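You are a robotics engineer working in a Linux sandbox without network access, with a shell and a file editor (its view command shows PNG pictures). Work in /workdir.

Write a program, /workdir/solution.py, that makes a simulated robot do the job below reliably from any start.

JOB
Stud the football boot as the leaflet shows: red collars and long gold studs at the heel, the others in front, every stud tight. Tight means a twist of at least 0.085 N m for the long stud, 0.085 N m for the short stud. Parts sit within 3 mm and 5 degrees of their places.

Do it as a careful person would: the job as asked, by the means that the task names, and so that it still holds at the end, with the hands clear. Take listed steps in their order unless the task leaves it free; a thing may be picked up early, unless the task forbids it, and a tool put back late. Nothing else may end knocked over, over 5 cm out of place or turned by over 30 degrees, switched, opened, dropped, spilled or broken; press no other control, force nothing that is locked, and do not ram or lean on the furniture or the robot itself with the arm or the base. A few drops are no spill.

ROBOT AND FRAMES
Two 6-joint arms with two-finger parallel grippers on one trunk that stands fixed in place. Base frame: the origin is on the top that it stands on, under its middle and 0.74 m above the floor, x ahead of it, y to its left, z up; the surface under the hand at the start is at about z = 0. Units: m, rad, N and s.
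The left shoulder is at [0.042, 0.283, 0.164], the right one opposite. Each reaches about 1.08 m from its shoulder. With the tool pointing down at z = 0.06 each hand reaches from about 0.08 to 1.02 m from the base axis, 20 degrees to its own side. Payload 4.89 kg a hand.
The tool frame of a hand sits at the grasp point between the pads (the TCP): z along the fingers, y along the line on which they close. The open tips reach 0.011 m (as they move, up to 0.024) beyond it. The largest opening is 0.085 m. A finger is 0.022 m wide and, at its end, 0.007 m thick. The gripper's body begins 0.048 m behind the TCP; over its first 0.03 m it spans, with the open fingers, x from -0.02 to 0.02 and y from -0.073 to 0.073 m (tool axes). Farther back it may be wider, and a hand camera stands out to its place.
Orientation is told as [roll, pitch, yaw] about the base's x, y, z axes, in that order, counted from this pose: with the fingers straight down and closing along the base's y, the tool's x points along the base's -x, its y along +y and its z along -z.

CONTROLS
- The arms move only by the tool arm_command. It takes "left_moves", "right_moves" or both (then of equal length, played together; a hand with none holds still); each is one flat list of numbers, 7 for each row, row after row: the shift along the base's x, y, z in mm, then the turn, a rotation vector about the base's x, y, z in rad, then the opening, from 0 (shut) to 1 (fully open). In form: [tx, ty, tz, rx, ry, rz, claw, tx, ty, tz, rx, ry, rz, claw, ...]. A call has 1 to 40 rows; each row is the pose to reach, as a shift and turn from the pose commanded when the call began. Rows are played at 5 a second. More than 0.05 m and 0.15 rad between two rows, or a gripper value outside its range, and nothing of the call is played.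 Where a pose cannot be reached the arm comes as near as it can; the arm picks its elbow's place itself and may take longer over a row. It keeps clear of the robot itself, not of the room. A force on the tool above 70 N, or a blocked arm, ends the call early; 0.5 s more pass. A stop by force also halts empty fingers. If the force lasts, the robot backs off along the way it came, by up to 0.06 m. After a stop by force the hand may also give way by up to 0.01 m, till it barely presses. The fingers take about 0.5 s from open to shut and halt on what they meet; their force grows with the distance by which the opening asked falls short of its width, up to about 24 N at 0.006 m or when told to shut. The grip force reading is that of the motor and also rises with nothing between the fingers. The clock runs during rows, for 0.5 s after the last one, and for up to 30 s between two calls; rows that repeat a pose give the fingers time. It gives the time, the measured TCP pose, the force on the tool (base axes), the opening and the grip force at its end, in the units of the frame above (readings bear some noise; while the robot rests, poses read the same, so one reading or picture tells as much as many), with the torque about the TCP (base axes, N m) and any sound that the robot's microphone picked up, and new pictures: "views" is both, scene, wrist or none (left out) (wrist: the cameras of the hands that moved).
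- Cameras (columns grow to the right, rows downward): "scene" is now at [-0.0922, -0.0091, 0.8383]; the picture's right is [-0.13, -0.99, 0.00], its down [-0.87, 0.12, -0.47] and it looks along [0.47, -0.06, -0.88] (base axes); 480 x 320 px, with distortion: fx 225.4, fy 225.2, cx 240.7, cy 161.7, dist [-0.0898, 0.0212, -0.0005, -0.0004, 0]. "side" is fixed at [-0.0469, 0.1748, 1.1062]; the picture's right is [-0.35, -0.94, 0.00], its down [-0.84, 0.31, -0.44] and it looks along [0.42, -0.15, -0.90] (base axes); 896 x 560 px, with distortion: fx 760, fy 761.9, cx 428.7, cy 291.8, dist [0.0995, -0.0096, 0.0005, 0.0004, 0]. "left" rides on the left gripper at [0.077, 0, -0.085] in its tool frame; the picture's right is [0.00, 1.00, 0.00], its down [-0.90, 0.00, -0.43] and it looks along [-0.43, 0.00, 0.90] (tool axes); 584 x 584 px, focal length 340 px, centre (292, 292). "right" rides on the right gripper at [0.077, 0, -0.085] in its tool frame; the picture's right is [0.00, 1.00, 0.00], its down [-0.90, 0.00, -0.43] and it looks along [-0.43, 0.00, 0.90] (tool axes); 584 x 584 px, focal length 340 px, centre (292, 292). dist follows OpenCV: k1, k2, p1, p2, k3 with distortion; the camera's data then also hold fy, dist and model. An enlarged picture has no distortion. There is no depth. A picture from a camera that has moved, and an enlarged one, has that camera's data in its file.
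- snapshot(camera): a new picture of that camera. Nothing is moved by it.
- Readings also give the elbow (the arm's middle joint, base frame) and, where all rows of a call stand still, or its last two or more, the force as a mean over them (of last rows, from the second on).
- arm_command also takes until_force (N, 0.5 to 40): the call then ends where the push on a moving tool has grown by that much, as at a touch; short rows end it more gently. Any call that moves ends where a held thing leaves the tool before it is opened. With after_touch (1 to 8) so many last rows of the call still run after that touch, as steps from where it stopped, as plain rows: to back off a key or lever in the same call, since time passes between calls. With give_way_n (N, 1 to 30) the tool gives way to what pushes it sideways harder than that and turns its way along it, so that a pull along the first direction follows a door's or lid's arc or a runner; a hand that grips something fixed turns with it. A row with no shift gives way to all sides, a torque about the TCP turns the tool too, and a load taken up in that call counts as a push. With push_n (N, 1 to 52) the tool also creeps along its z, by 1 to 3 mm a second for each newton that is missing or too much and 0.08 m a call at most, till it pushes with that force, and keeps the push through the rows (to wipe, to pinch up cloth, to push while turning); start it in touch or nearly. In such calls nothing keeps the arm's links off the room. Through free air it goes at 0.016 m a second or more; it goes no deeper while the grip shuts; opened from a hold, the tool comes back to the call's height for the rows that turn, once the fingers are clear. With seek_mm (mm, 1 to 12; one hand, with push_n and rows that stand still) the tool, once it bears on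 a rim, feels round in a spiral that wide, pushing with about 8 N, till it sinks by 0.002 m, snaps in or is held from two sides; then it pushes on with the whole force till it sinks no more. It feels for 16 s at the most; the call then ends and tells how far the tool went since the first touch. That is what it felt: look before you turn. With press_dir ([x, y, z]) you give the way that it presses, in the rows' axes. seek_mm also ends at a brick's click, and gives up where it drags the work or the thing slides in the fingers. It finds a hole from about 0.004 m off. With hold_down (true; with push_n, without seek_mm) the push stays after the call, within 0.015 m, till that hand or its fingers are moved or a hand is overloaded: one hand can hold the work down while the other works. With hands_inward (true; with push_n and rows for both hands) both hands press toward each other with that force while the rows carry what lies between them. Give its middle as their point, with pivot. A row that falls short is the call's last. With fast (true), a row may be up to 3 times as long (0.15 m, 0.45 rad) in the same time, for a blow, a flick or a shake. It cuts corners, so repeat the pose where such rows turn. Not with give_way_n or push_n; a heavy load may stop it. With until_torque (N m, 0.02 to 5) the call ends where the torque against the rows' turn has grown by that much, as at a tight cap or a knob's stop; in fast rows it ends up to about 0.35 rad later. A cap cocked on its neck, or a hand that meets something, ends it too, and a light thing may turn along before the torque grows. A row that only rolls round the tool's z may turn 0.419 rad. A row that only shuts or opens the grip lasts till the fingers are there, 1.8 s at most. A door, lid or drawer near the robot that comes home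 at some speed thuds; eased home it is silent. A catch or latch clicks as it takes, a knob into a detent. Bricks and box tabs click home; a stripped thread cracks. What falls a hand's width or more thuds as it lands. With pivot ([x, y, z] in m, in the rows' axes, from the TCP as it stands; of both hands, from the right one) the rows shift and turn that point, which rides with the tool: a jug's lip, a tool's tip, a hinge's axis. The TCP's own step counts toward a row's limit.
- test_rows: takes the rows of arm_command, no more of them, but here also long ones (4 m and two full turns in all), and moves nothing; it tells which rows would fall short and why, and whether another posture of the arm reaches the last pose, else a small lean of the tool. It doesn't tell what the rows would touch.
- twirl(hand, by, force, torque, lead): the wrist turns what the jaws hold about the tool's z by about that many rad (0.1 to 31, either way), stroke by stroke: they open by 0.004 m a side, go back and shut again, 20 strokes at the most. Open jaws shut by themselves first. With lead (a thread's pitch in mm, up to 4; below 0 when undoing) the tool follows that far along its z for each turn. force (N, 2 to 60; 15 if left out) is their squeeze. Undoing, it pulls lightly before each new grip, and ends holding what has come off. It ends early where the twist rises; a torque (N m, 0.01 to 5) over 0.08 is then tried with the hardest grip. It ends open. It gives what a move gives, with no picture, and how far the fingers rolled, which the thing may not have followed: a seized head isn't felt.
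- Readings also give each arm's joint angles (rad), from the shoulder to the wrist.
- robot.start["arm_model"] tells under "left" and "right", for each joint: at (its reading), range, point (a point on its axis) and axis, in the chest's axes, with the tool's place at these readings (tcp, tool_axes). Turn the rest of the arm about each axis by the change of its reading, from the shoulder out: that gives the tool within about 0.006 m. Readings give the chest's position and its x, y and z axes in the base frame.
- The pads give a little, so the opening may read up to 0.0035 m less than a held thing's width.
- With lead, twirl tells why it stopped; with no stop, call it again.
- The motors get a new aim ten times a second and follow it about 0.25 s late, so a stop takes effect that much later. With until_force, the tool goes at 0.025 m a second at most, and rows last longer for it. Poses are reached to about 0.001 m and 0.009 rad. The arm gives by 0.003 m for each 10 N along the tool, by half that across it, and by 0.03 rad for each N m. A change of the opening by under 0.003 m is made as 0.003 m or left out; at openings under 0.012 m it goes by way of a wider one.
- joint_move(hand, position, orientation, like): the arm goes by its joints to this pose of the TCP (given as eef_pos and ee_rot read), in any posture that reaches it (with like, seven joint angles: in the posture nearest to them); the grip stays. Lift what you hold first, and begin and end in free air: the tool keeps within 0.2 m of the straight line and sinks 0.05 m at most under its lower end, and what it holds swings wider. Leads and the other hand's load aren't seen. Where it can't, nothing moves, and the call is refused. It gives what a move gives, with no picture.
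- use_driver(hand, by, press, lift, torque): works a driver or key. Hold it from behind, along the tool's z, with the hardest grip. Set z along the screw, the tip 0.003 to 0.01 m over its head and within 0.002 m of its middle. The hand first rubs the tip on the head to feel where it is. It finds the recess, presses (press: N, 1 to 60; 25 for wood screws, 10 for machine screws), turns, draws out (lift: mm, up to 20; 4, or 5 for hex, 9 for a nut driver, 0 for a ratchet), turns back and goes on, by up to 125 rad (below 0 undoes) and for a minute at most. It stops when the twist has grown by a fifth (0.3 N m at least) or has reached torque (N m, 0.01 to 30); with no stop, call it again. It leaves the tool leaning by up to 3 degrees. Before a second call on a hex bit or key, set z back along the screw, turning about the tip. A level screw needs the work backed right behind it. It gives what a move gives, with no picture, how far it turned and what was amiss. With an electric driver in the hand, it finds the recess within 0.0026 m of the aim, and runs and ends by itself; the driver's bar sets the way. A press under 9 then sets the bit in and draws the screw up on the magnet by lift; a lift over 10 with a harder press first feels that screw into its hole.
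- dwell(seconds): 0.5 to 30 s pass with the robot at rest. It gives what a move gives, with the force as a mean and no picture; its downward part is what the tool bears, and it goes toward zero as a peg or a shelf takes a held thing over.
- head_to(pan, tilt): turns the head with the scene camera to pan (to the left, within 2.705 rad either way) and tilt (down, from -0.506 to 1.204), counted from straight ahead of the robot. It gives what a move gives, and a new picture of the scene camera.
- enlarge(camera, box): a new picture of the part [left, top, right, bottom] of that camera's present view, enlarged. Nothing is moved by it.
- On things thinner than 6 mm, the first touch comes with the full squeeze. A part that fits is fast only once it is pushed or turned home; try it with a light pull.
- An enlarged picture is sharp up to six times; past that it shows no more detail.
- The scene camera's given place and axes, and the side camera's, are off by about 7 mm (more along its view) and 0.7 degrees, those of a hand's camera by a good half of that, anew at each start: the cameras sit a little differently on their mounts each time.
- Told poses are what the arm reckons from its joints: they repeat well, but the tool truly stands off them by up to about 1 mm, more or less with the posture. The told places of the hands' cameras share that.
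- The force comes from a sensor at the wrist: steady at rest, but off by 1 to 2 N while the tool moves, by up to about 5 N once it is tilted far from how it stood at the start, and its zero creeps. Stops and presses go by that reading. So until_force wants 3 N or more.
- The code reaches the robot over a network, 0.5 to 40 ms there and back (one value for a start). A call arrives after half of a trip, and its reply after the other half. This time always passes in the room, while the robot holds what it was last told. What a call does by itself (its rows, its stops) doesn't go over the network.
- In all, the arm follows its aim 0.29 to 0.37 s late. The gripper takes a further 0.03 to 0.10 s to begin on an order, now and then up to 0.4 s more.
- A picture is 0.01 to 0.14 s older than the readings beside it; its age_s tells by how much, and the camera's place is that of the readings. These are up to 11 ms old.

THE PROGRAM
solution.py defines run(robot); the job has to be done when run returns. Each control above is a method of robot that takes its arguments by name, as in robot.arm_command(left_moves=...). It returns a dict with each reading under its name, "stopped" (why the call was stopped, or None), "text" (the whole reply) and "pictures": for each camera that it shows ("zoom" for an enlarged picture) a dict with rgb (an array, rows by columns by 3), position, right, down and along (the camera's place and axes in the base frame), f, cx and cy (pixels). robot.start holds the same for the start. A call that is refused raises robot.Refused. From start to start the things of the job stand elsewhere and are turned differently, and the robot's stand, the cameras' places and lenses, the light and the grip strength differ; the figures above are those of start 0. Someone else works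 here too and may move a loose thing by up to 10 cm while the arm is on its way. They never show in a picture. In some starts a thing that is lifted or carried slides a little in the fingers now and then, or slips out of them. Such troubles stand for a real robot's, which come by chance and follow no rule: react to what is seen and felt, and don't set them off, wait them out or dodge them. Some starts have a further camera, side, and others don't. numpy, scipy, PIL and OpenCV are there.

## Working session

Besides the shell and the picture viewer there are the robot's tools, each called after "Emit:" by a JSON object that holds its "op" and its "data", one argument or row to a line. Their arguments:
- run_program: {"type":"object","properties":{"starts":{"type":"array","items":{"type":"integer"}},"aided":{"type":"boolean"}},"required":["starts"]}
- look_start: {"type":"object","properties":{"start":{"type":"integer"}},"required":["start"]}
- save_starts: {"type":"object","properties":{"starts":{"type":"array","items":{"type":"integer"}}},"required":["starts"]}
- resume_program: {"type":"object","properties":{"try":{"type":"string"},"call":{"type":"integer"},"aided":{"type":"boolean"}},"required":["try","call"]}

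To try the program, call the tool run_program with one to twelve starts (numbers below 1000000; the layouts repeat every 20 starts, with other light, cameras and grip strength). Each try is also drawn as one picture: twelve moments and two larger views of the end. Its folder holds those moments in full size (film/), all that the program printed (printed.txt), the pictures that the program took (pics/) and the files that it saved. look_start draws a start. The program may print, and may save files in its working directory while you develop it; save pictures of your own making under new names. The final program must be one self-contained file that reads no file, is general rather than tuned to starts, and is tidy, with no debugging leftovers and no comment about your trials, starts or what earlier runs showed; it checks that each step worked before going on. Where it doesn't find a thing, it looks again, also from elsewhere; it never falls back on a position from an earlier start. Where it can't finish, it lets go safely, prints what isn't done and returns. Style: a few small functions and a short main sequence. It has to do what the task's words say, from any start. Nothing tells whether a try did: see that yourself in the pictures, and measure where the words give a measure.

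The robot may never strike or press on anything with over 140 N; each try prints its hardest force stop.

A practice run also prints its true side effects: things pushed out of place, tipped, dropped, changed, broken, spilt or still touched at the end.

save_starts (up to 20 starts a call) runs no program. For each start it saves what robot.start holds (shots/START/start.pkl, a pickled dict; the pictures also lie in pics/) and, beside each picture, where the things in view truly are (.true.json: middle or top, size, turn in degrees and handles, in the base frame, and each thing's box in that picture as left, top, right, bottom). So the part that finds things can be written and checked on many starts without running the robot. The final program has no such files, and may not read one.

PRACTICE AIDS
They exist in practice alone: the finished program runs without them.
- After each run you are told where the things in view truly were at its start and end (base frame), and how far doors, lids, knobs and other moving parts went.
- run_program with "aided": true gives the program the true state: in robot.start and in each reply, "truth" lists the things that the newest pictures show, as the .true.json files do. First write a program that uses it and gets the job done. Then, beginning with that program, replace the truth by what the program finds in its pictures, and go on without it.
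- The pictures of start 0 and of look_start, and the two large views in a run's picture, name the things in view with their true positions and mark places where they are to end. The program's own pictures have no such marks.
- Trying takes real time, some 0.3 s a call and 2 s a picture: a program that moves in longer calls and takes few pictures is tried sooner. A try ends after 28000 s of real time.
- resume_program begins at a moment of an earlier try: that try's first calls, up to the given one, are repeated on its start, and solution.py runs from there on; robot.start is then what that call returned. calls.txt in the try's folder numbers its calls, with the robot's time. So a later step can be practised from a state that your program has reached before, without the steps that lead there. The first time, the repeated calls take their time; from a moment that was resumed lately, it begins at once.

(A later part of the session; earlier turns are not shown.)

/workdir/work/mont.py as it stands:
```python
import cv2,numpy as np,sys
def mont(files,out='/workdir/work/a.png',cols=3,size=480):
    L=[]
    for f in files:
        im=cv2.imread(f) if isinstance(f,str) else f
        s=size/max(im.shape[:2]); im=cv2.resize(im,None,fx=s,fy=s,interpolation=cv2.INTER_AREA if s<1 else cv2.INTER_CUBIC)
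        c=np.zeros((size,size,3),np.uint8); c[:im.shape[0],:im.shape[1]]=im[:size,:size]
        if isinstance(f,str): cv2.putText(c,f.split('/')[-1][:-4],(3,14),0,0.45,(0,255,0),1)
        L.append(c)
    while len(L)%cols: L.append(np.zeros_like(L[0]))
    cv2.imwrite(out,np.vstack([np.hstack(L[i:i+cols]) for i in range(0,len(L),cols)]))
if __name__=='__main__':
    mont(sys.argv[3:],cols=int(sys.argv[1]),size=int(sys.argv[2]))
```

```bash
cd /workdir; cmp solution.py work/s1.py && echo same; cat solution.py; ls runs | tail -14
```

```text
same
"""Studs a football boot as its leaflet shows: the left hand sets the collars, the right hand screws the studs in.

Things are found by fitting their outlines to the hand cameras' pictures; seating and screwing go by touch.
A pose is six numbers in the base frame, a position and a rotation vector. A part's origin is the middle of the face
that it rests on.
"""
from collections import namedtuple

import cv2
import numpy as np
from scipy.ndimage import map_coordinates
from scipy.optimize import least_squares
from scipy.spatial.transform import Rotation as Rot

MM = 0.001
UP = np.array([0.0, 0.0, 1.0])
HIGH = 0.26         # TCP height at which a held part clears the studded boot
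TIP = 23.5 * MM     # from the TCP to the ends of the shut fingers
GAP = 10 * MM       # how much wider than a part the fingers stand to pass it
PITCH = 0.8 * MM    # of the studs' thread
THREAD = 32.0       # rad that a started stud turns till it sits on its collar
TORQUE = 0.18       # N m: a safe margin over the 0.085 that count as tight


class Trouble(Exception):
    """A step did not work."""


def check(condition, complaint):
    if not condition:
        raise Trouble(complaint)


# ---------------------------------------------------------------- shapes

def yawed(yaw, lean=0.0):
    return Rot.from_euler('ZY', (yaw, lean))


def upright(point, yaw=0.0):
    return np.r_[point, 0, 0, yaw]


def place(points, pose):
    return Rot.from_rotvec(pose[3:]).apply(points) + pose[:3]


def rings(*sections, corners=32):
    """Corners of level rings, each given as (radius, height) in mm."""
    angles = np.arange(corners) * 2 * np.pi / corners
    return np.array([(r * np.cos(a), r * np.sin(a), z) for r, z in sections for a in angles]) * MM


def stud_head(height, *hexagons):
    return np.vstack([rings(*hexagons, corners=6), rings((6.8, 8), (5.9, height - 3), (4.5, height - 1), (2, height))])


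# The sole in the boot's own frame, x toward the toe.
SOLE_Z = 165 * MM
SOLE = np.array([(-137, 0), (-134, 11), (-128, 20.5), (-120, 27.5), (-104, 33), (-88, 35), (-48, 37), (-24, 39),
                 (16, 44.5), (48, 46), (64, 46), (80, 42), (104, 30.5), (124, 19), (132, 8.5), (136, -4), (132, -16),
                 (120, -27), (104, -35), (80, -44), (60, -46), (40, -44), (0, -37), (-32, -34), (-88, -34.5),
                 (-104, -33), (-120, -27.5), (-128, -20.5), (-134, -11)]) * MM
STRIPES = [np.array([(-68, y - 2), (8, y - 2), (8, y + 2), (-68, y + 2)]) * MM for y in (-7, 7)]
SOCKETS = np.array([(-98.2, 21, 0), (-98.2, -21, 0), (30, 29, 0), (30, -29, 0), (85, 22, 0), (85, -22, 0)]) * MM
HEEL, FRONT = (0, 1), (2, 3, 4, 5)

# The gripper's wrist, camera, bracket and knuckles, from the TCP of a hand that points straight down.
BODY = np.vstack([rings((41, 100), (41, 130), (41, 160), corners=16)] + [
    np.array([(x, y, z) for y in (-half, half) for z in heights]) * MM
    for x, half, heights in ((-98, 18, (88, 115)), (59, 16, (85, 120)), (-16, 68, (40, 75)), (16, 68, (40, 75)))])

# colour: weights of red, green and blue that set a thing off from its ground.
# levels: heights at which a loose part can stand, that on its board first.
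Kind = namedtuple('Kind', 'name colour shape width levels', defaults=(0, ()))
RED, YELLOW, SILVER = (1, -1, 0), (0, 1, -1), (-1, 0, 1)
SOCKET = Kind('socket', YELLOW, rings((4.97, 0), (4.97, 6)))
RED_COLLAR = Kind('red collar', RED, rings((10.48, 0), (10.48, 9)), 21 * MM, (9 * MM, 0, 20 * MM))
YELLOW_COLLAR = RED_COLLAR._replace(name='yellow collar', colour=YELLOW)
LONG_STUD = Kind('long stud', YELLOW, stud_head(17, (8.08, 0), (8.08, 8)), 14 * MM, (20 * MM, 28 * MM, 8 * MM))
SHORT_STUD = LONG_STUD._replace(name='short stud', colour=SILVER, shape=stud_head(13, (8.08, 8)))


def is_collar(kind):
    return kind.name.endswith('collar')


def beside_sole(boot, point):
    """How far a point lies outside the sole's outline, seen from above."""
    local = yawed(-boot[5]).apply(point - boot[:3])
    return -cv2.pointPolygonTest(np.float32(SOLE), tuple(local[:2]), True)


# ---------------------------------------------------------------- seeing

class View:
    """A picture with its camera. A hand camera's mount is its offset from the TCP and its twist, in its own axes."""

    def __init__(self, picture, tcp=None, mount=None):
        self.picture, self.rgb, self.tcp = picture, picture['rgb'], tcp
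        self.eye, self.axes = picture['position'], np.array([picture[k] for k in ('right', 'down', 'along')])
        if mount is not None:
            self.eye, self.axes = tcp + mount[:3] @ self.axes, Rot.from_rotvec(mount[3:]).as_matrix() @ self.axes

    def project(self, points):
        lens, local = self.picture, (points - self.eye) @ self.axes.T
        xy = local[..., :2] / np.maximum(local[..., 2:], MM)
        k1, k2 = lens.get('dist', (0, 0))[:2]
        r2 = (xy ** 2).sum(-1, keepdims=True)
        focal = lens['f'], lens.get('fy', lens['f'])
        return xy * (1 + r2 * (k1 + r2 * k2)) * focal + (lens['cx'] - 0.5, lens['cy'] - 0.5)

    def scale(self, point):
        """Pixels to the metre at that point."""
        return self.picture['f'] / ((point - self.eye) @ self.axes[2])

    def at_height(self, point, z):
        """Where the line of sight through a point meets that height."""
        return self.eye + (point - self.eye) * (z - self.eye[2]) / (point[2] - self.eye[2])

    def plan(self, middle, half, step):
        """The level plane round middle as seen from above: the image, what of it is in sight, each pixel's place."""
        ticks = np.arange(-half, half + step / 2, step)
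        grid = np.stack([*np.meshgrid(ticks, ticks), np.zeros((len(ticks),) * 2)], -1) + middle
        px = np.clip(self.project(grid), -9, 9999).astype(np.float32)
        seen = ((px >= 0) & (px <= np.array(self.rgb.shape[1::-1]) - 1)).all(-1)
        if self.tcp is not None:
            seen &= px[..., 1] < 350 + 0.25 * abs(px[..., 0] - 292)     # above the gripper
        rgb = cv2.GaussianBlur(self.rgb, (0, 0), max(0.3, 0.4 * step * abs(self.scale(middle))))
        return cv2.remap(rgb, px, None, cv2.INTER_LINEAR), seen, grid


def tint(rgb, colour, ground):
    return (rgb / (np.float32(ground) + 5)) @ np.float32(colour)


def sample(image, px):
    return map_coordinates(image, [px[..., 1], px[..., 0]], order=1, mode='nearest')


def outline(view, shape, pose, count=72):
    """Points of a convex shape along its outline in the picture, their pixels and the outward normals there."""
    px = view.project(place(shape, pose))
    hull = cv2.convexHull(px.astype(np.float32), returnPoints=False).ravel()
    hull = np.r_[hull, hull[0]]
    sides = np.diff(px[hull], axis=0)
    length = np.r_[0, np.cumsum(np.linalg.norm(sides, axis=1))]
    at = (np.arange(count) + 0.5) / count * length[-1]
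    points = np.stack([np.interp(at, length, c) for c in shape[hull].T], 1)
    normals = sides[np.searchsorted(length, at) - 1] @ [[0, -1], [1, 0]]
    return points, view.project(place(points, pose)), normals / np.linalg.norm(normals, axis=1, keepdims=True)


def fit(view, kind, pose, free=(0, 1), search=8 * MM):
    """Moves the free numbers of a pose till the outline lies on colour edges; also gives the share of it that does."""
    pose, free, per_mm = np.array(pose, float), list(free), view.scale(pose[:3]) * MM
    points, px, normals = outline(view, kind.shape, pose)
    ground = [np.median(sample(view.rgb[..., c], px + 5 * per_mm * normals)) for c in range(3)]
    blur, span = max(0.7, 0.12 * per_mm), max(1.5, 0.5 * per_mm)
    image = cv2.GaussianBlur(tint(view.rgb, kind.colour, ground), (0, 0), blur)

    def contrast(at, gap):
        return sample(image, at - gap * normals) - sample(image, at + gap * normals)

    def misses(values):
        pose[free] = values
        return ((view.project(place(points, pose)) - edges) * normals).sum(1) * weight / per_mm

    ticks = np.arange(-search / MM * per_mm, search / MM * per_mm, span / 2)
    shifts = np.stack(np.meshgrid(ticks, ticks), -1).reshape(-1, 1, 2)
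    edges, weight = px + shifts[np.clip(contrast(px + shifts, span), -0.05, 0.3).sum(1).argmax()], 1
    for reach in (1.0, 0.7, 0.5, 0.4, 0.4, 0.4):
        pose[free] = least_squares(misses, pose[free], loss='cauchy', f_scale=0.375 * reach,
                                   x_scale=np.repeat([MM, 0.1], 3)[free]).x
        points, px, normals = outline(view, kind.shape, pose)
        offsets = np.linspace(-1, 1, 41) * max(2.5, reach * per_mm)
        drops = contrast(px + offsets[:, None, None] * normals, blur)
        best = offsets[drops.argmax(0)]
        edges, weight = px + best[:, None] * normals, np.clip(drops.max(0) / 0.06, 0.01, 1)
    return pose, np.mean((abs(best) < max(1.0, 0.25 * per_mm)) & (weight > 0.6))


def find_sole(view, middle, half, step=2.5 * MM):
    """Rough pose of the boot from its white, striped sole, or None."""
    rgb, seen, grid = view.plan(np.r_[middle[:2], SOLE_Z], half, step)
    white = np.log(rgb.min(2).astype(np.float32) + 20)
    white[~seen] = white[seen].mean()
    size, best, boot = int(0.15 / step), 0.42, None

    def drawn(polygons, yaw):
        corners = [yawed(yaw).apply(np.c_[p, np.zeros(len(p))])[:, :2] / step + size for p in polygons]
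        return cv2.fillPoly(np.zeros((2 * size + 1,) * 2, np.float32), [np.int32(c * 16) for c in corners], 1, shift=4)

    for yaw in np.radians(np.arange(0, 360, 3)):
        sole = drawn([SOLE], yaw)
        match = cv2.matchTemplate(white, sole - drawn(STRIPES, yaw), cv2.TM_CCOEFF_NORMED,
                                  mask=cv2.dilate(sole, np.ones((7, 7), np.uint8)))
        _, score, _, (u, v) = cv2.minMaxLoc(np.nan_to_num(match, nan=0, posinf=0, neginf=0))
        if score > best:
            best, boot = score, upright(grid[v + size, u + size], yaw)
    return boot


def spots(view, kind, middle):
    """Places round middle that show a patch of a part's colour and size, the likeliest first."""
    rgb, seen, grid = view.plan(np.r_[middle[:2], kind.levels[0] + 8 * MM], 0.22, MM)
    colour = np.clip(tint(rgb, kind.colour, cv2.medianBlur(rgb, 45)), -0.1, 0.5) * seen
    radius, distance = kind.width / 2 / MM, np.hypot(*np.mgrid[-20:21, -20:21])
    inside = (distance < radius) & (distance > (5 if is_collar(kind) else -1))
    around = (distance > radius + 4) & (distance < radius + 9)
    score = cv2.filter2D(colour, -1, inside / inside.sum()) - 2 * cv2.filter2D(abs(colour), -1, around / around.sum())
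    while score.max() > 0.2:
        u, v = cv2.minMaxLoc(score)[3]
        cv2.circle(score, (u, v), 15, 0, -1)
        yield grid[v, u] - 8 * MM * UP


# ---------------------------------------------------------------- moving

# A part in the hand: where it was taken, how far the hand leant to it, and its origin in the axes of yawed().
Grip = namedtuple('Grip', 'kind pos rot lean offset')


class Hand:
    def __init__(self, robot, side):
        self.robot, self.side, self.outward = robot, side, 1 if side == 'left' else -1
        self.shoulder = np.array(robot.start['arm_model'][side]['point'][0][:2])
        self.read(robot.start)
        self.opening, self.grip = self.width, None
        self.first_picture, self.first_rot = robot.snapshot(camera=side)['pictures'][side], self.rot
        camera = View(self.first_picture)
        self.mount = np.r_[camera.axes @ (camera.eye - self.pos), 0, 0, 0]

    def read(self, reply):
        self.pos, self.width = np.array(reply[f'{self.side}_eef_pos']), reply[f'{self.side}_width']
        self.rot = Rot.from_euler('xyz', reply[f'{self.side}_ee_rot'])
        return reply

    def holds(self):
        return self.grip is not None and abs(self.width - self.grip.kind.width) < 3 * MM

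    def part(self):
        """Where the held part is."""
        return self.pos + self.rot.apply(self.grip.offset)

    def shift(self, by=(0, 0, 0), turn=(0, 0, 0), opening=None, step=0.04, **options):
        """Moves in a straight line; gives the reason if the move was stopped."""
        self.opening = self.opening if opening is None else opening
        count = int(np.ceil(max(1, np.linalg.norm(by) / step, np.linalg.norm(turn) / 0.14)))
        shares = np.minimum(np.arange(1, count + 2) / count, 1)
        rows = np.c_[np.outer(shares, np.r_[np.array(by) / MM, turn]), np.full(count + 1, min(1, self.opening / 0.085))]
        return self.read(self.robot.arm_command(**{f'{self.side}_moves': rows.ravel().tolist()}, **options))['stopped']

    def turn_to(self, rot):
        return (rot * self.rot.inv()).as_rotvec()

    def go(self, pos, rot=None, **options):
        """Moves to a pose; tells whether the hand got there."""
        rot = self.rot if rot is None else rot
        self.shift(pos - self.pos, self.turn_to(rot), **options)
        return np.linalg.norm(pos - self.pos) < 3 * MM and np.linalg.norm(self.turn_to(rot)) < 0.03

    def reaches(self, *poses):
        rows = np.ravel([np.r_[(pos - self.pos) / MM, self.turn_to(rot), 0.3] for pos, rot in poses])
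        return 'fall short' not in self.robot.test_rows(**{f'{self.side}_moves': rows.tolist()})['text']

    def rise(self):
        return self.go(np.r_[self.pos[:2], max(HIGH, self.pos[2])])

    def release(self):
        self.shift(opening=self.grip.kind.width + GAP)
        self.grip = None

    def stand_by(self):
        self.go(np.array([0.34, 0.35 * self.outward, 0.33]), yawed(0))

    def park(self):
        """Swings the arm out to its side, clear of the other's work."""
        self.go(np.r_[self.pos[:2], max(0.3, self.pos[2])])
        self.stand_by()
        self.go(np.array([0.25, 0.9 * self.outward, 0.4]))

    def look(self):
        return View(self.robot.snapshot(camera=self.side)['pictures'][self.side], self.pos, self.mount)

    def zoom(self, point, half=22 * MM):
        """An enlarged view of the surroundings of a point."""
        turn = self.rot * self.first_rot.inv()
        axes = {k: turn.apply(self.first_picture[k]) for k in ('right', 'down', 'along')}
        camera = View({**self.first_picture, **axes}, self.pos, self.mount)
        side = np.clip(half * camera.scale(point), 49, 290)
        middle = np.clip(camera.project(point), side, 583 - side)
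        box = np.r_[middle - side, middle + side].astype(int).tolist()
        return View(self.robot.enlarge(camera=self.side, box=box)['pictures']['zoom'], self.pos, self.mount)


# ---------------------------------------------------------------- finding the boot

def spot_boot(robot):
    """Rough pose of the boot, from the head's camera."""
    pan, tilt = robot.start['head pan, tilt']
    for turn in (0, 0.4, -0.4):
        boot = find_sole(View(robot.head_to(pan=pan + turn, tilt=tilt)['pictures']['scene']), (0.3, 0), 0.45)
        if boot is not None:
            return boot
    raise Trouble('the boot is not in sight')


def relocate(hand, boot):
    """Looks at the boot from higher up, and corrects its pose if it stands elsewhere."""
    hand.rise()
    hand.go(np.r_[boot[:2] + (0.02, 0), 0.36], yawed(0))
    seen = find_sole(hand.look(), boot, 0.3)
    if seen is not None and np.linalg.norm(place(SOCKETS, seen) - place(SOCKETS, boot), axis=1).max() > 8 * MM:
        boot[:] = seen


def sight_sockets(hand, boot):
    """Views the bare sockets from several sides; gives (view, socket number, pixel) for each one made out."""
    sightings = []
    for along, height, yaw in ((0, 0.29, 0), (0.055, 0.225, 1.3), (-0.08, 0.225, -1.3), (0.055, 0.225, -1.3),
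                               (-0.06, 0.25, 1.3), (0.03, 0.24, 0)):
        hand.go(np.r_[place([along, 0, 0], boot)[:2], height], yawed(yaw))
        hand.shift()
        view = hand.look()
        if not sightings:
            boot = find_sole(view, boot, 0.25)
            check(boot is not None, 'the sole is not in sight')
        for k, socket in enumerate(place(SOCKETS, boot)):
            if np.all(abs(view.project(socket) - (292, 210)) < (260, 180)):
                pose, support = fit(view, SOCKET, upright(socket), search=10 * MM)
                if support > 0.4:
                    sightings.append((view, k, view.project(pose[:3] + 3 * MM * UP)))
    return sightings


def calibrate(hand, boot):
    """Finds how the hand's camera truly sits and, with it, the boot's exact pose."""
    sightings = sight_sockets(hand, boot)
    check(len(sightings) >= 10, 'too few sockets are made out')

    def misses(x):
        sockets = place(SOCKETS, upright([x[6], x[7], SOLE_Z + 3 * MM], x[8]))
        return np.concatenate([View(v.picture, v.tcp, x[:6]).project(sockets[k]) - px for v, k, px in sightings])

    best = least_squares(misses, np.r_[hand.mount, boot[[0, 1, 5]]], loss='soft_l1', f_scale=0.3, x_scale=MM)
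    check(np.percentile(abs(best.fun), 80) < 2.5, 'the views of the sockets disagree')
    hand.mount, boot[[0, 1, 5]] = best.x[:6], best.x[6:]


def get_ready(hand, boot):
    hand.stand_by()
    for _ in range(3):
        try:
            return calibrate(hand, boot)
        except Trouble as why:
            print(f'{hand.side} camera: {why}')
            relocate(hand, boot)
    raise Trouble('the boot could not be measured')


# ---------------------------------------------------------------- fetching a part

def sight(hand, kind, pose):
    """Where a thing that should be at a pose is seen, or None."""
    seen, support = fit(hand.zoom(pose[:3]), kind, pose)
    return seen[:3] if support > 0.5 else None


def stands_at(hand, kind, pose):
    seen = sight(hand, kind, pose)
    return seen is not None and np.linalg.norm(seen - pose[:3]) < 3 * MM


def measure(hand, kind, point, enough):
    """Pose of a loose part near a point, or None; it is tried at one level after another till it fits well enough."""
    view, best, found = hand.zoom(point + 6 * MM * UP), 0.5, None
    free, yaws = ((0, 1), (0,)) if is_collar(kind) else ((0, 1, 5), (0, 0.35, 0.7))
    for level in kind.levels:
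        for yaw in yaws:
            pose, support = fit(view, kind, upright(view.at_height(point, level), yaw), free)
            if support > best:
                best, found = support, pose
        if best > enough:
            break
    return found


def find_part(hand, kind, boot, yaw):
    """Looks for a loose part beside the boot, from one place after another; gives its pose and the collars near it."""
    for ahead, aside, height in ((0.33, 0.25, 0.3), (0.42, 0.2, 0.33), (0.33, 0.4, 0.33), (0.24, 0.12, 0.33)):
        hand.go(np.array([ahead, boot[1] + hand.outward * aside, height]), yawed(yaw), opening=0.085)
        view, middle = hand.look(), hand.pos - (0.04, 0, 0)
        collars = [*spots(view, RED_COLLAR, middle), *spots(view, YELLOW_COLLAR, middle)]
        for point in spots(view, kind, middle):
            on_boot = beside_sole(boot, view.at_height(point, SOLE_Z + 0.01)) < 0
            pose = None if on_boot else measure(hand, kind, point, 0.5)
            if pose is not None:
                return pose, [p for p in collars if np.linalg.norm(p - point) > 15 * MM]
    raise Trouble('none is in sight')


def grip_pose(point, yaw, lean):
    """The hand's pose with the fingers' ends beside a part, touching what it stands on."""
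    rot, ahead = yawed(yaw, lean), np.clip(25 * lean, -6, 6) * MM
    return point + rot.apply([-ahead, 0, TIP]) + (11 * MM - abs(ahead)) * abs(np.sin(lean)) * UP, rot


def crowding(kind, point, yaw, neighbours):
    """How far neighbouring parts reach into the room that the open fingers need round a part."""
    fingers = np.array([11 * MM, (kind.width + GAP) / 2 + 8 * MM])
    gaps = [np.linalg.norm(np.maximum(abs(yawed(-yaw).apply(p - point)[:2]) - fingers, 0)) for p in neighbours]
    return sum(max(0, kind.width / 2 + 3 * MM - gap) for gap in gaps)


def plan_grip(hand, kind, pose, neighbours, boot, favoured):
    """Yaw and lean of a grip that the arm reaches: clear of all else, near the favoured yaw, as upright as can be."""
    flats = (pose[5] + np.pi / 6) % (np.pi / 3) - np.pi / 6 + np.pi / 3 * np.arange(-2, 3)
    options = []
    for yaw in np.radians(np.arange(-120, 121, 15)) if is_collar(kind) else flats:
        for lean in np.linspace(-0.48, 0.48, 13):
            tcp, rot = grip_pose(pose[:3], yaw, lean)
            wrist = tcp + rot.apply(0.242 * UP)
            if np.linalg.norm(wrist[:2] - hand.shoulder) > 0.25 - 0.1 * abs(lean):
                room = min(beside_sole(boot, p) for p in tcp + rot.apply(BODY))
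                overlap = max(0, 0.015 - room) + 2 * crowding(kind, pose[:3], yaw, neighbours)
                options.append((abs(yaw - favoured) + 10 * abs(lean) + 500 * overlap, yaw, lean))
    for _, yaw, lean in sorted(options)[:40]:
        tcp, rot = grip_pose(pose[:3], yaw, lean)
        if hand.reaches((np.r_[tcp[:2], HIGH], rot), (tcp - 3 * MM * UP, rot)):
            return yaw, lean
    raise Trouble('it is out of reach')


def pick(hand, kind, boot, favoured):
    pose, neighbours = find_part(hand, kind, boot, favoured / 2)
    yaw, lean = plan_grip(hand, kind, pose, neighbours, boot, favoured)
    tcp, rot = grip_pose(pose[:3], yaw, lean)
    hand.go(np.r_[tcp[:2], HIGH], rot, opening=kind.width + GAP)
    check(hand.go(tcp + rot.apply(0.05 * UP), rot, until_force=10), 'the way to it is blocked')
    pose = measure(hand, kind, pose[:3], 0.75)
    check(pose is not None, 'it is no longer where it was seen')
    tcp, rot = grip_pose(pose[:3], yaw, lean)
    hand.go(tcp + 0.02 * UP, rot)
    hand.shift(-0.023 * UP, until_force=3)
    check(hand.pos[2] < tcp[2] + 4 * MM, 'the fingers came down on something')
    hand.shift(1.2 * MM * UP)
    check(stands_at(hand, kind, pose), 'it is not between the fingers')
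    hand.shift(opening=0)
    hand.grip = Grip(kind, hand.pos, rot, lean, hand.rot.inv().apply(pose[:3] - hand.pos) * (1, 0, 1))
    check(hand.holds(), 'the fingers missed it')
    hand.shift(0.02 * UP, step=0.01)
    hand.rise()
    check(hand.holds(), 'it slipped out')


def put_back(hand):
    pos, rot = hand.grip.pos, hand.grip.rot
    hand.go(np.r_[pos[:2], HIGH], rot)
    hand.go(pos + 0.02 * UP, rot, until_force=10)
    hand.go(pos - 3 * MM * UP, rot, until_force=3)
    hand.release()
    hand.rise()


# ---------------------------------------------------------------- fitting a part

def lower(hand, boot, k, target, favoured, roll=0.0):
    """Lowers the held part onto its target at socket k, leaving room for a roll; gives the socket's exact place."""
    socket = place(SOCKETS, boot)[k]

    def over(yaw, height):
        rot = yawed(yaw, hand.grip.lean)
        return socket + rot.apply(height * UP - hand.grip.offset), rot

    hand.go(np.r_[boot[:2], HIGH])
    yaw = next((yaw for yaw in roll / 2 + favoured / 2 + np.array([0, 0.5, -0.5, 1, -1])
                if hand.reaches(over(yaw, 0.05), *[over(yaw - r, 0) for r in np.linspace(0, roll, 4)])), None)
    check(yaw is not None and hand.go(*over(yaw, 0.055)), 'its socket is out of reach')
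    check(hand.holds(), 'it slipped out')
    seen, rot = sight(hand, target, upright(socket)), yawed(yaw, hand.grip.lean)
    if seen is None:
        relocate(hand, boot)
        raise Trouble(f'the {target.name} is not where it should be')
    hand.go(seen + (0.016 if target is SOCKET else 0.024) * UP - rot.apply(hand.grip.offset), rot)
    touched = hand.shift(-0.02 * UP, until_force=3)
    check(hand.holds(), 'it slipped out')
    check(touched, 'it met nothing')
    return seen


def set_collar(hand, boot, k, favoured):
    kind = hand.grip.kind
    socket = lower(hand, boot, k, SOCKET, favoured)
    felt = None
    for feeling in ({}, {'seek_mm': 4}):
        if hand.part()[2] > socket[2] + 3 * MM:
            felt = hand.shift(push_n=6, press_dir=[0, 0, -1], **feeling)
    check(hand.part()[2] < socket[2] + 4 * MM or 'sank' in (felt or ''), 'it does not go over its socket')
    hand.release()
    hand.shift(0.02 * UP)
    hand.shift(hand.rot.apply(0.035 * UP))
    check(stands_at(hand, kind, upright(socket)), 'it does not sit on its socket')
    return socket


def start_stud(hand, boot, k, favoured, roll=2.1):
    socket = lower(hand, boot, k, RED_COLLAR if k in HEEL else YELLOW_COLLAR, favoured, roll)
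    hand.shift(turn=-roll * UP, push_n=5, press_dir=[0, 0, -1], pivot=(hand.part() - hand.pos).tolist())
    before = hand.pos[2]
    hand.shift(5 * MM * UP, step=MM, until_force=3)
    check(hand.pos[2] < before + 2 * MM, 'its thread did not catch')
    hand.release()
    return socket


def tighten(hand, socket):
    """Screws a started stud down; tells whether the twist rose to TORQUE at the end of its thread."""
    turned = 0.0
    for _ in range(6):
        height = 15 * MM - min(turned, THREAD) / (2 * np.pi) * PITCH
        hand.go(socket + (height + TIP) * UP, yawed(hand.rot.as_euler('ZYX')[0]))
        reply = hand.read(hand.robot.twirl(hand=hand.side, by=4 * np.pi, force=15, torque=TORQUE, lead=PITCH / MM))
        turned += reply['fingers rolled']
        if 'torque asked' in (reply['stopped'] or ''):
            return turned > 0.75 * THREAD
    return False


def mount(hand, kind, boot, k):
    """Fits a part to socket k, trying anew from another side when a step fails; tells whether that worked."""
    for attempt, favoured in enumerate((0, 0.8, -0.8, 1.6, 0, -1.6)):
        try:
            if not hand.holds():
                pick(hand, kind, boot, favoured)
            socket = (set_collar if is_collar(kind) else start_stud)(hand, boot, k, favoured)
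            done = is_collar(kind) or tighten(hand, socket)
            hand.rise()
            return done
        except Trouble as why:
            print(f'{kind.name} for socket {k + 1}: {why}')
        hand.rise()
        if hand.holds() and attempt % 2:    # for a fresh grip, or for good
            put_back(hand)
    return False


def run(robot):
    left, right = Hand(robot, 'left'), Hand(robot, 'right')
    try:
        boot = spot_boot(robot)
        left.park()
        for hand in (right, left):
            get_ready(hand, boot)
            hand.park()
    except Trouble as why:
        print(f'Not done: no part is fitted, since {why}.')
        return
    for hand, kind, sockets in ((left, RED_COLLAR, HEEL), (right, LONG_STUD, HEEL),
                                (left, YELLOW_COLLAR, FRONT), (right, SHORT_STUD, FRONT)):
        for k in sockets:
            if not mount(hand, kind, boot, k):
                print(f'Not done: the {kind.name} for socket {k + 1}.')
        hand.park()
024_start219
024_start25
025_start300
025_start301
025_start302
025_start303
025_start304
025_start305
025_start306
025_start307
025_start308
025_start309
025_start310
025_start311
```

```bash
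cd /workdir; for s in 301 303 309 308 311; do echo "== $s"; cat runs/025_start$s/printed.txt; ls runs/025_start$s/pics | grep png | tr '\n' ' '; echo; done
```

```text
== 301
yellow collar for socket 3: it is not between the fingers
000_left.png 000_right.png 000_scene.png 000_side.png 001_left.png 002_right.png 003_scene.png 012_right.png 016_right.png 020_right.png 023_right.png 027_right.png 030_right.png 040_left.png 044_left.png 048_left.png 051_left.png 055_left.png 058_left.png 065_left.png 066_zoom.png 075_zoom.png 079_zoom.png 088_zoom.png 094_zoom.png 098_left.png 099_zoom.png 104_zoom.png 108_zoom.png 116_zoom.png 123_zoom.png 130_right.png 131_zoom.png 136_zoom.png 140_zoom.png 148_zoom.png 166_right.png 167_zoom.png 171_zoom.png 175_zoom.png 183_zoom.png 203_left.png 204_zoom.png 208_zoom.png 212_zoom.png 216_left.png 217_zoom.png 221_zoom.png 225_zoom.png 232_zoom.png 239_zoom.png 242_left.png 243_zoom.png 247_zoom.png 251_zoom.png 258_zoom.png 266_zoom.png 269_left.png 270_zoom.png 274_zoom.png 278_zoom.png 285_zoom.png 293_zoom.png 296_left.png 297_zoom.png 301_zoom.png 305_zoom.png 312_zoom.png 319_zoom.png 325_right.png 326_zoom.png 330_zoom.png 334_zoom.png 342_zoom.png 359_right.png 360_zoom.png 364_zoom.png 368_zoom.png 375_zoom.png 391_right.png 392_zoom.png 396_zoom.png 400_zoom.png 407_zoom.png 423_right.png 424_zoom.png 428_zoom.png 432_zoom.png 439_zoom.png 
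== 303
red collar for socket 1: it is not between the fingers
000_left.png 000_right.png 000_scene.png 000_side.png 001_left.png 002_right.png 003_scene.png 012_right.png 016_right.png 020_right.png 023_right.png 027_right.png 031_right.png 040_left.png 044_left.png 048_left.png 051_left.png 055_left.png 059_left.png 065_left.png 066_zoom.png 072_zoom.png 076_zoom.png 080_left.png 081_zoom.png 086_zoom.png 090_zoom.png 098_zoom.png 105_zoom.png 109_left.png 110_zoom.png 115_zoom.png 119_zoom.png 127_zoom.png 134_zoom.png 141_right.png 142_zoom.png 147_zoom.png 151_zoom.png 159_zoom.png 177_right.png 178_zoom.png 182_zoom.png 186_zoom.png 194_zoom.png 214_left.png 215_zoom.png 219_zoom.png 223_zoom.png 231_zoom.png 237_zoom.png 240_left.png 241_zoom.png 245_zoom.png 250_zoom.png 257_zoom.png 263_zoom.png 266_left.png 267_zoom.png 271_zoom.png 276_zoom.png 283_zoom.png 289_zoom.png 292_left.png 293_zoom.png 297_zoom.png 301_zoom.png 309_zoom.png 315_zoom.png 321_right.png 322_zoom.png 327_zoom.png 331_zoom.png 338_zoom.png 355_right.png 356_zoom.png 360_zoom.png 364_zoom.png 371_zoom.png 387_right.png 388_zoom.png 392_zoom.png 396_zoom.png 403_zoom.png 419_right.png 420_zoom.png 424_zoom.png 428_zoom.png 435_zoom.png 
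== 309
red collar for socket 1: it is not between the fingers
000_left.png 000_right.png 000_scene.png 000_side.png 001_left.png 002_right.png 003_scene.png 012_right.png 016_right.png 020_right.png 023_right.png 027_right.png 031_right.png 040_left.png 044_left.png 048_left.png 051_left.png 055_left.png 059_left.png 065_left.png 066_zoom.png 072_zoom.png 076_zoom.png 080_left.png 081_zoom.png 086_zoom.png 090_zoom.png 098_zoom.png 105_zoom.png 108_left.png 109_zoom.png 115_zoom.png 119_zoom.png 127_zoom.png 134_zoom.png 141_right.png 142_zoom.png 149_zoom.png 153_zoom.png 161_zoom.png 179_right.png 180_zoom.png 184_zoom.png 188_zoom.png 196_zoom.png 216_left.png 217_zoom.png 221_zoom.png 225_zoom.png 233_zoom.png 239_zoom.png 242_left.png 243_zoom.png 248_zoom.png 253_zoom.png 260_zoom.png 266_zoom.png 269_left.png 270_zoom.png 274_zoom.png 279_zoom.png 286_zoom.png 292_zoom.png 295_left.png 296_zoom.png 300_zoom.png 304_zoom.png 312_zoom.png 318_zoom.png 324_right.png 325_zoom.png 331_zoom.png 335_zoom.png 342_zoom.png 359_right.png 360_zoom.png 364_zoom.png 368_zoom.png 375_zoom.png 394_right.png 395_zoom.png 399_zoom.png 403_zoom.png 410_zoom.png 426_right.png 427_zoom.png 431_zoom.png 435_zoom.png 442_zoom.png 
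== 308
yellow collar for socket 4: it is no longer where it was seen
000_left.png 000_right.png 000_scene.png 000_side.png 001_left.png 002_right.png 003_scene.png 012_right.png 015_right.png 019_right.png 022_right.png 026_right.png 030_right.png 039_left.png 043_left.png 047_left.png 050_left.png 054_left.png 058_left.png 064_left.png 065_zoom.png 071_zoom.png 075_zoom.png 083_zoom.png 090_zoom.png 094_left.png 095_zoom.png 100_zoom.png 104_zoom.png 112_zoom.png 119_zoom.png 126_right.png 127_zoom.png 132_zoom.png 136_zoom.png 144_zoom.png 162_right.png 163_zoom.png 167_zoom.png 171_zoom.png 179_zoom.png 199_left.png 200_zoom.png 204_zoom.png 208_zoom.png 216_zoom.png 224_zoom.png 227_left.png 228_zoom.png 233_zoom.png 236_left.png 237_zoom.png 241_zoom.png 245_zoom.png 252_zoom.png 261_zoom.png 264_left.png 265_zoom.png 269_zoom.png 273_zoom.png 280_zoom.png 287_zoom.png 290_left.png 291_zoom.png 295_zoom.png 299_zoom.png 306_zoom.png 312_zoom.png 319_right.png 320_zoom.png 324_zoom.png 328_zoom.png 335_zoom.png 353_right.png 354_zoom.png 358_zoom.png 362_zoom.png 369_zoom.png 385_right.png 386_zoom.png 391_zoom.png 395_zoom.png 402_zoom.png 418_right.png 419_zoom.png 423_zoom.png 427_zoom.png 434_zoom.png 
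== 311
red collar for socket 2: it is no longer where it was seen
000_left.png 000_right.png 000_scene.png 000_side.png 001_left.png 002_right.png 003_scene.png 012_right.png 016_right.png 020_right.png 023_right.png 027_right.png 031_right.png 040_left.png 044_left.png 048_left.png 051_left.png 055_left.png 059_left.png 065_left.png 066_zoom.png 072_zoom.png 076_zoom.png 084_zoom.png 091_zoom.png 095_left.png 096_zoom.png 101_zoom.png 104_left.png 105_zoom.png 111_zoom.png 115_zoom.png 123_zoom.png 130_zoom.png 137_right.png 138_zoom.png 144_zoom.png 148_zoom.png 156_zoom.png 174_right.png 175_zoom.png 179_zoom.png 183_zoom.png 191_zoom.png 211_left.png 212_zoom.png 219_zoom.png 223_zoom.png 231_zoom.png 237_zoom.png 240_left.png 241_zoom.png 245_zoom.png 250_zoom.png 257_zoom.png 263_zoom.png 266_left.png 267_zoom.png 271_zoom.png 276_zoom.png 283_zoom.png 289_zoom.png 292_left.png 293_zoom.png 297_zoom.png 301_zoom.png 309_zoom.png 315_zoom.png 321_right.png 322_zoom.png 329_zoom.png 333_zoom.png 340_zoom.png 357_right.png 358_zoom.png 362_zoom.png 366_zoom.png 373_zoom.png 390_right.png 391_zoom.png 395_zoom.png 399_zoom.png 406_zoom.png 422_right.png 423_zoom.png 427_zoom.png 431_zoom.png 438_zoom.png 
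```

```bash
cd /workdir; r=runs/025_start; python3 work/mont.py 5 300 ${r}301/pics/{203_left,208_zoom,212_zoom,216_left,225_zoom}.png ${r}303/pics/{065_left,072_zoom,076_zoom,080_left,090_zoom}.png ${r}309/pics/{065_left,072_zoom,076_zoom,080_left,090_zoom}.png ${r}308/pics/{227_left,228_zoom,233_zoom,236_left,245_zoom}.png ${r}311/pics/{095_left,096_zoom,101_zoom,104_left,115_zoom}.png
```

```text
(no output)
```

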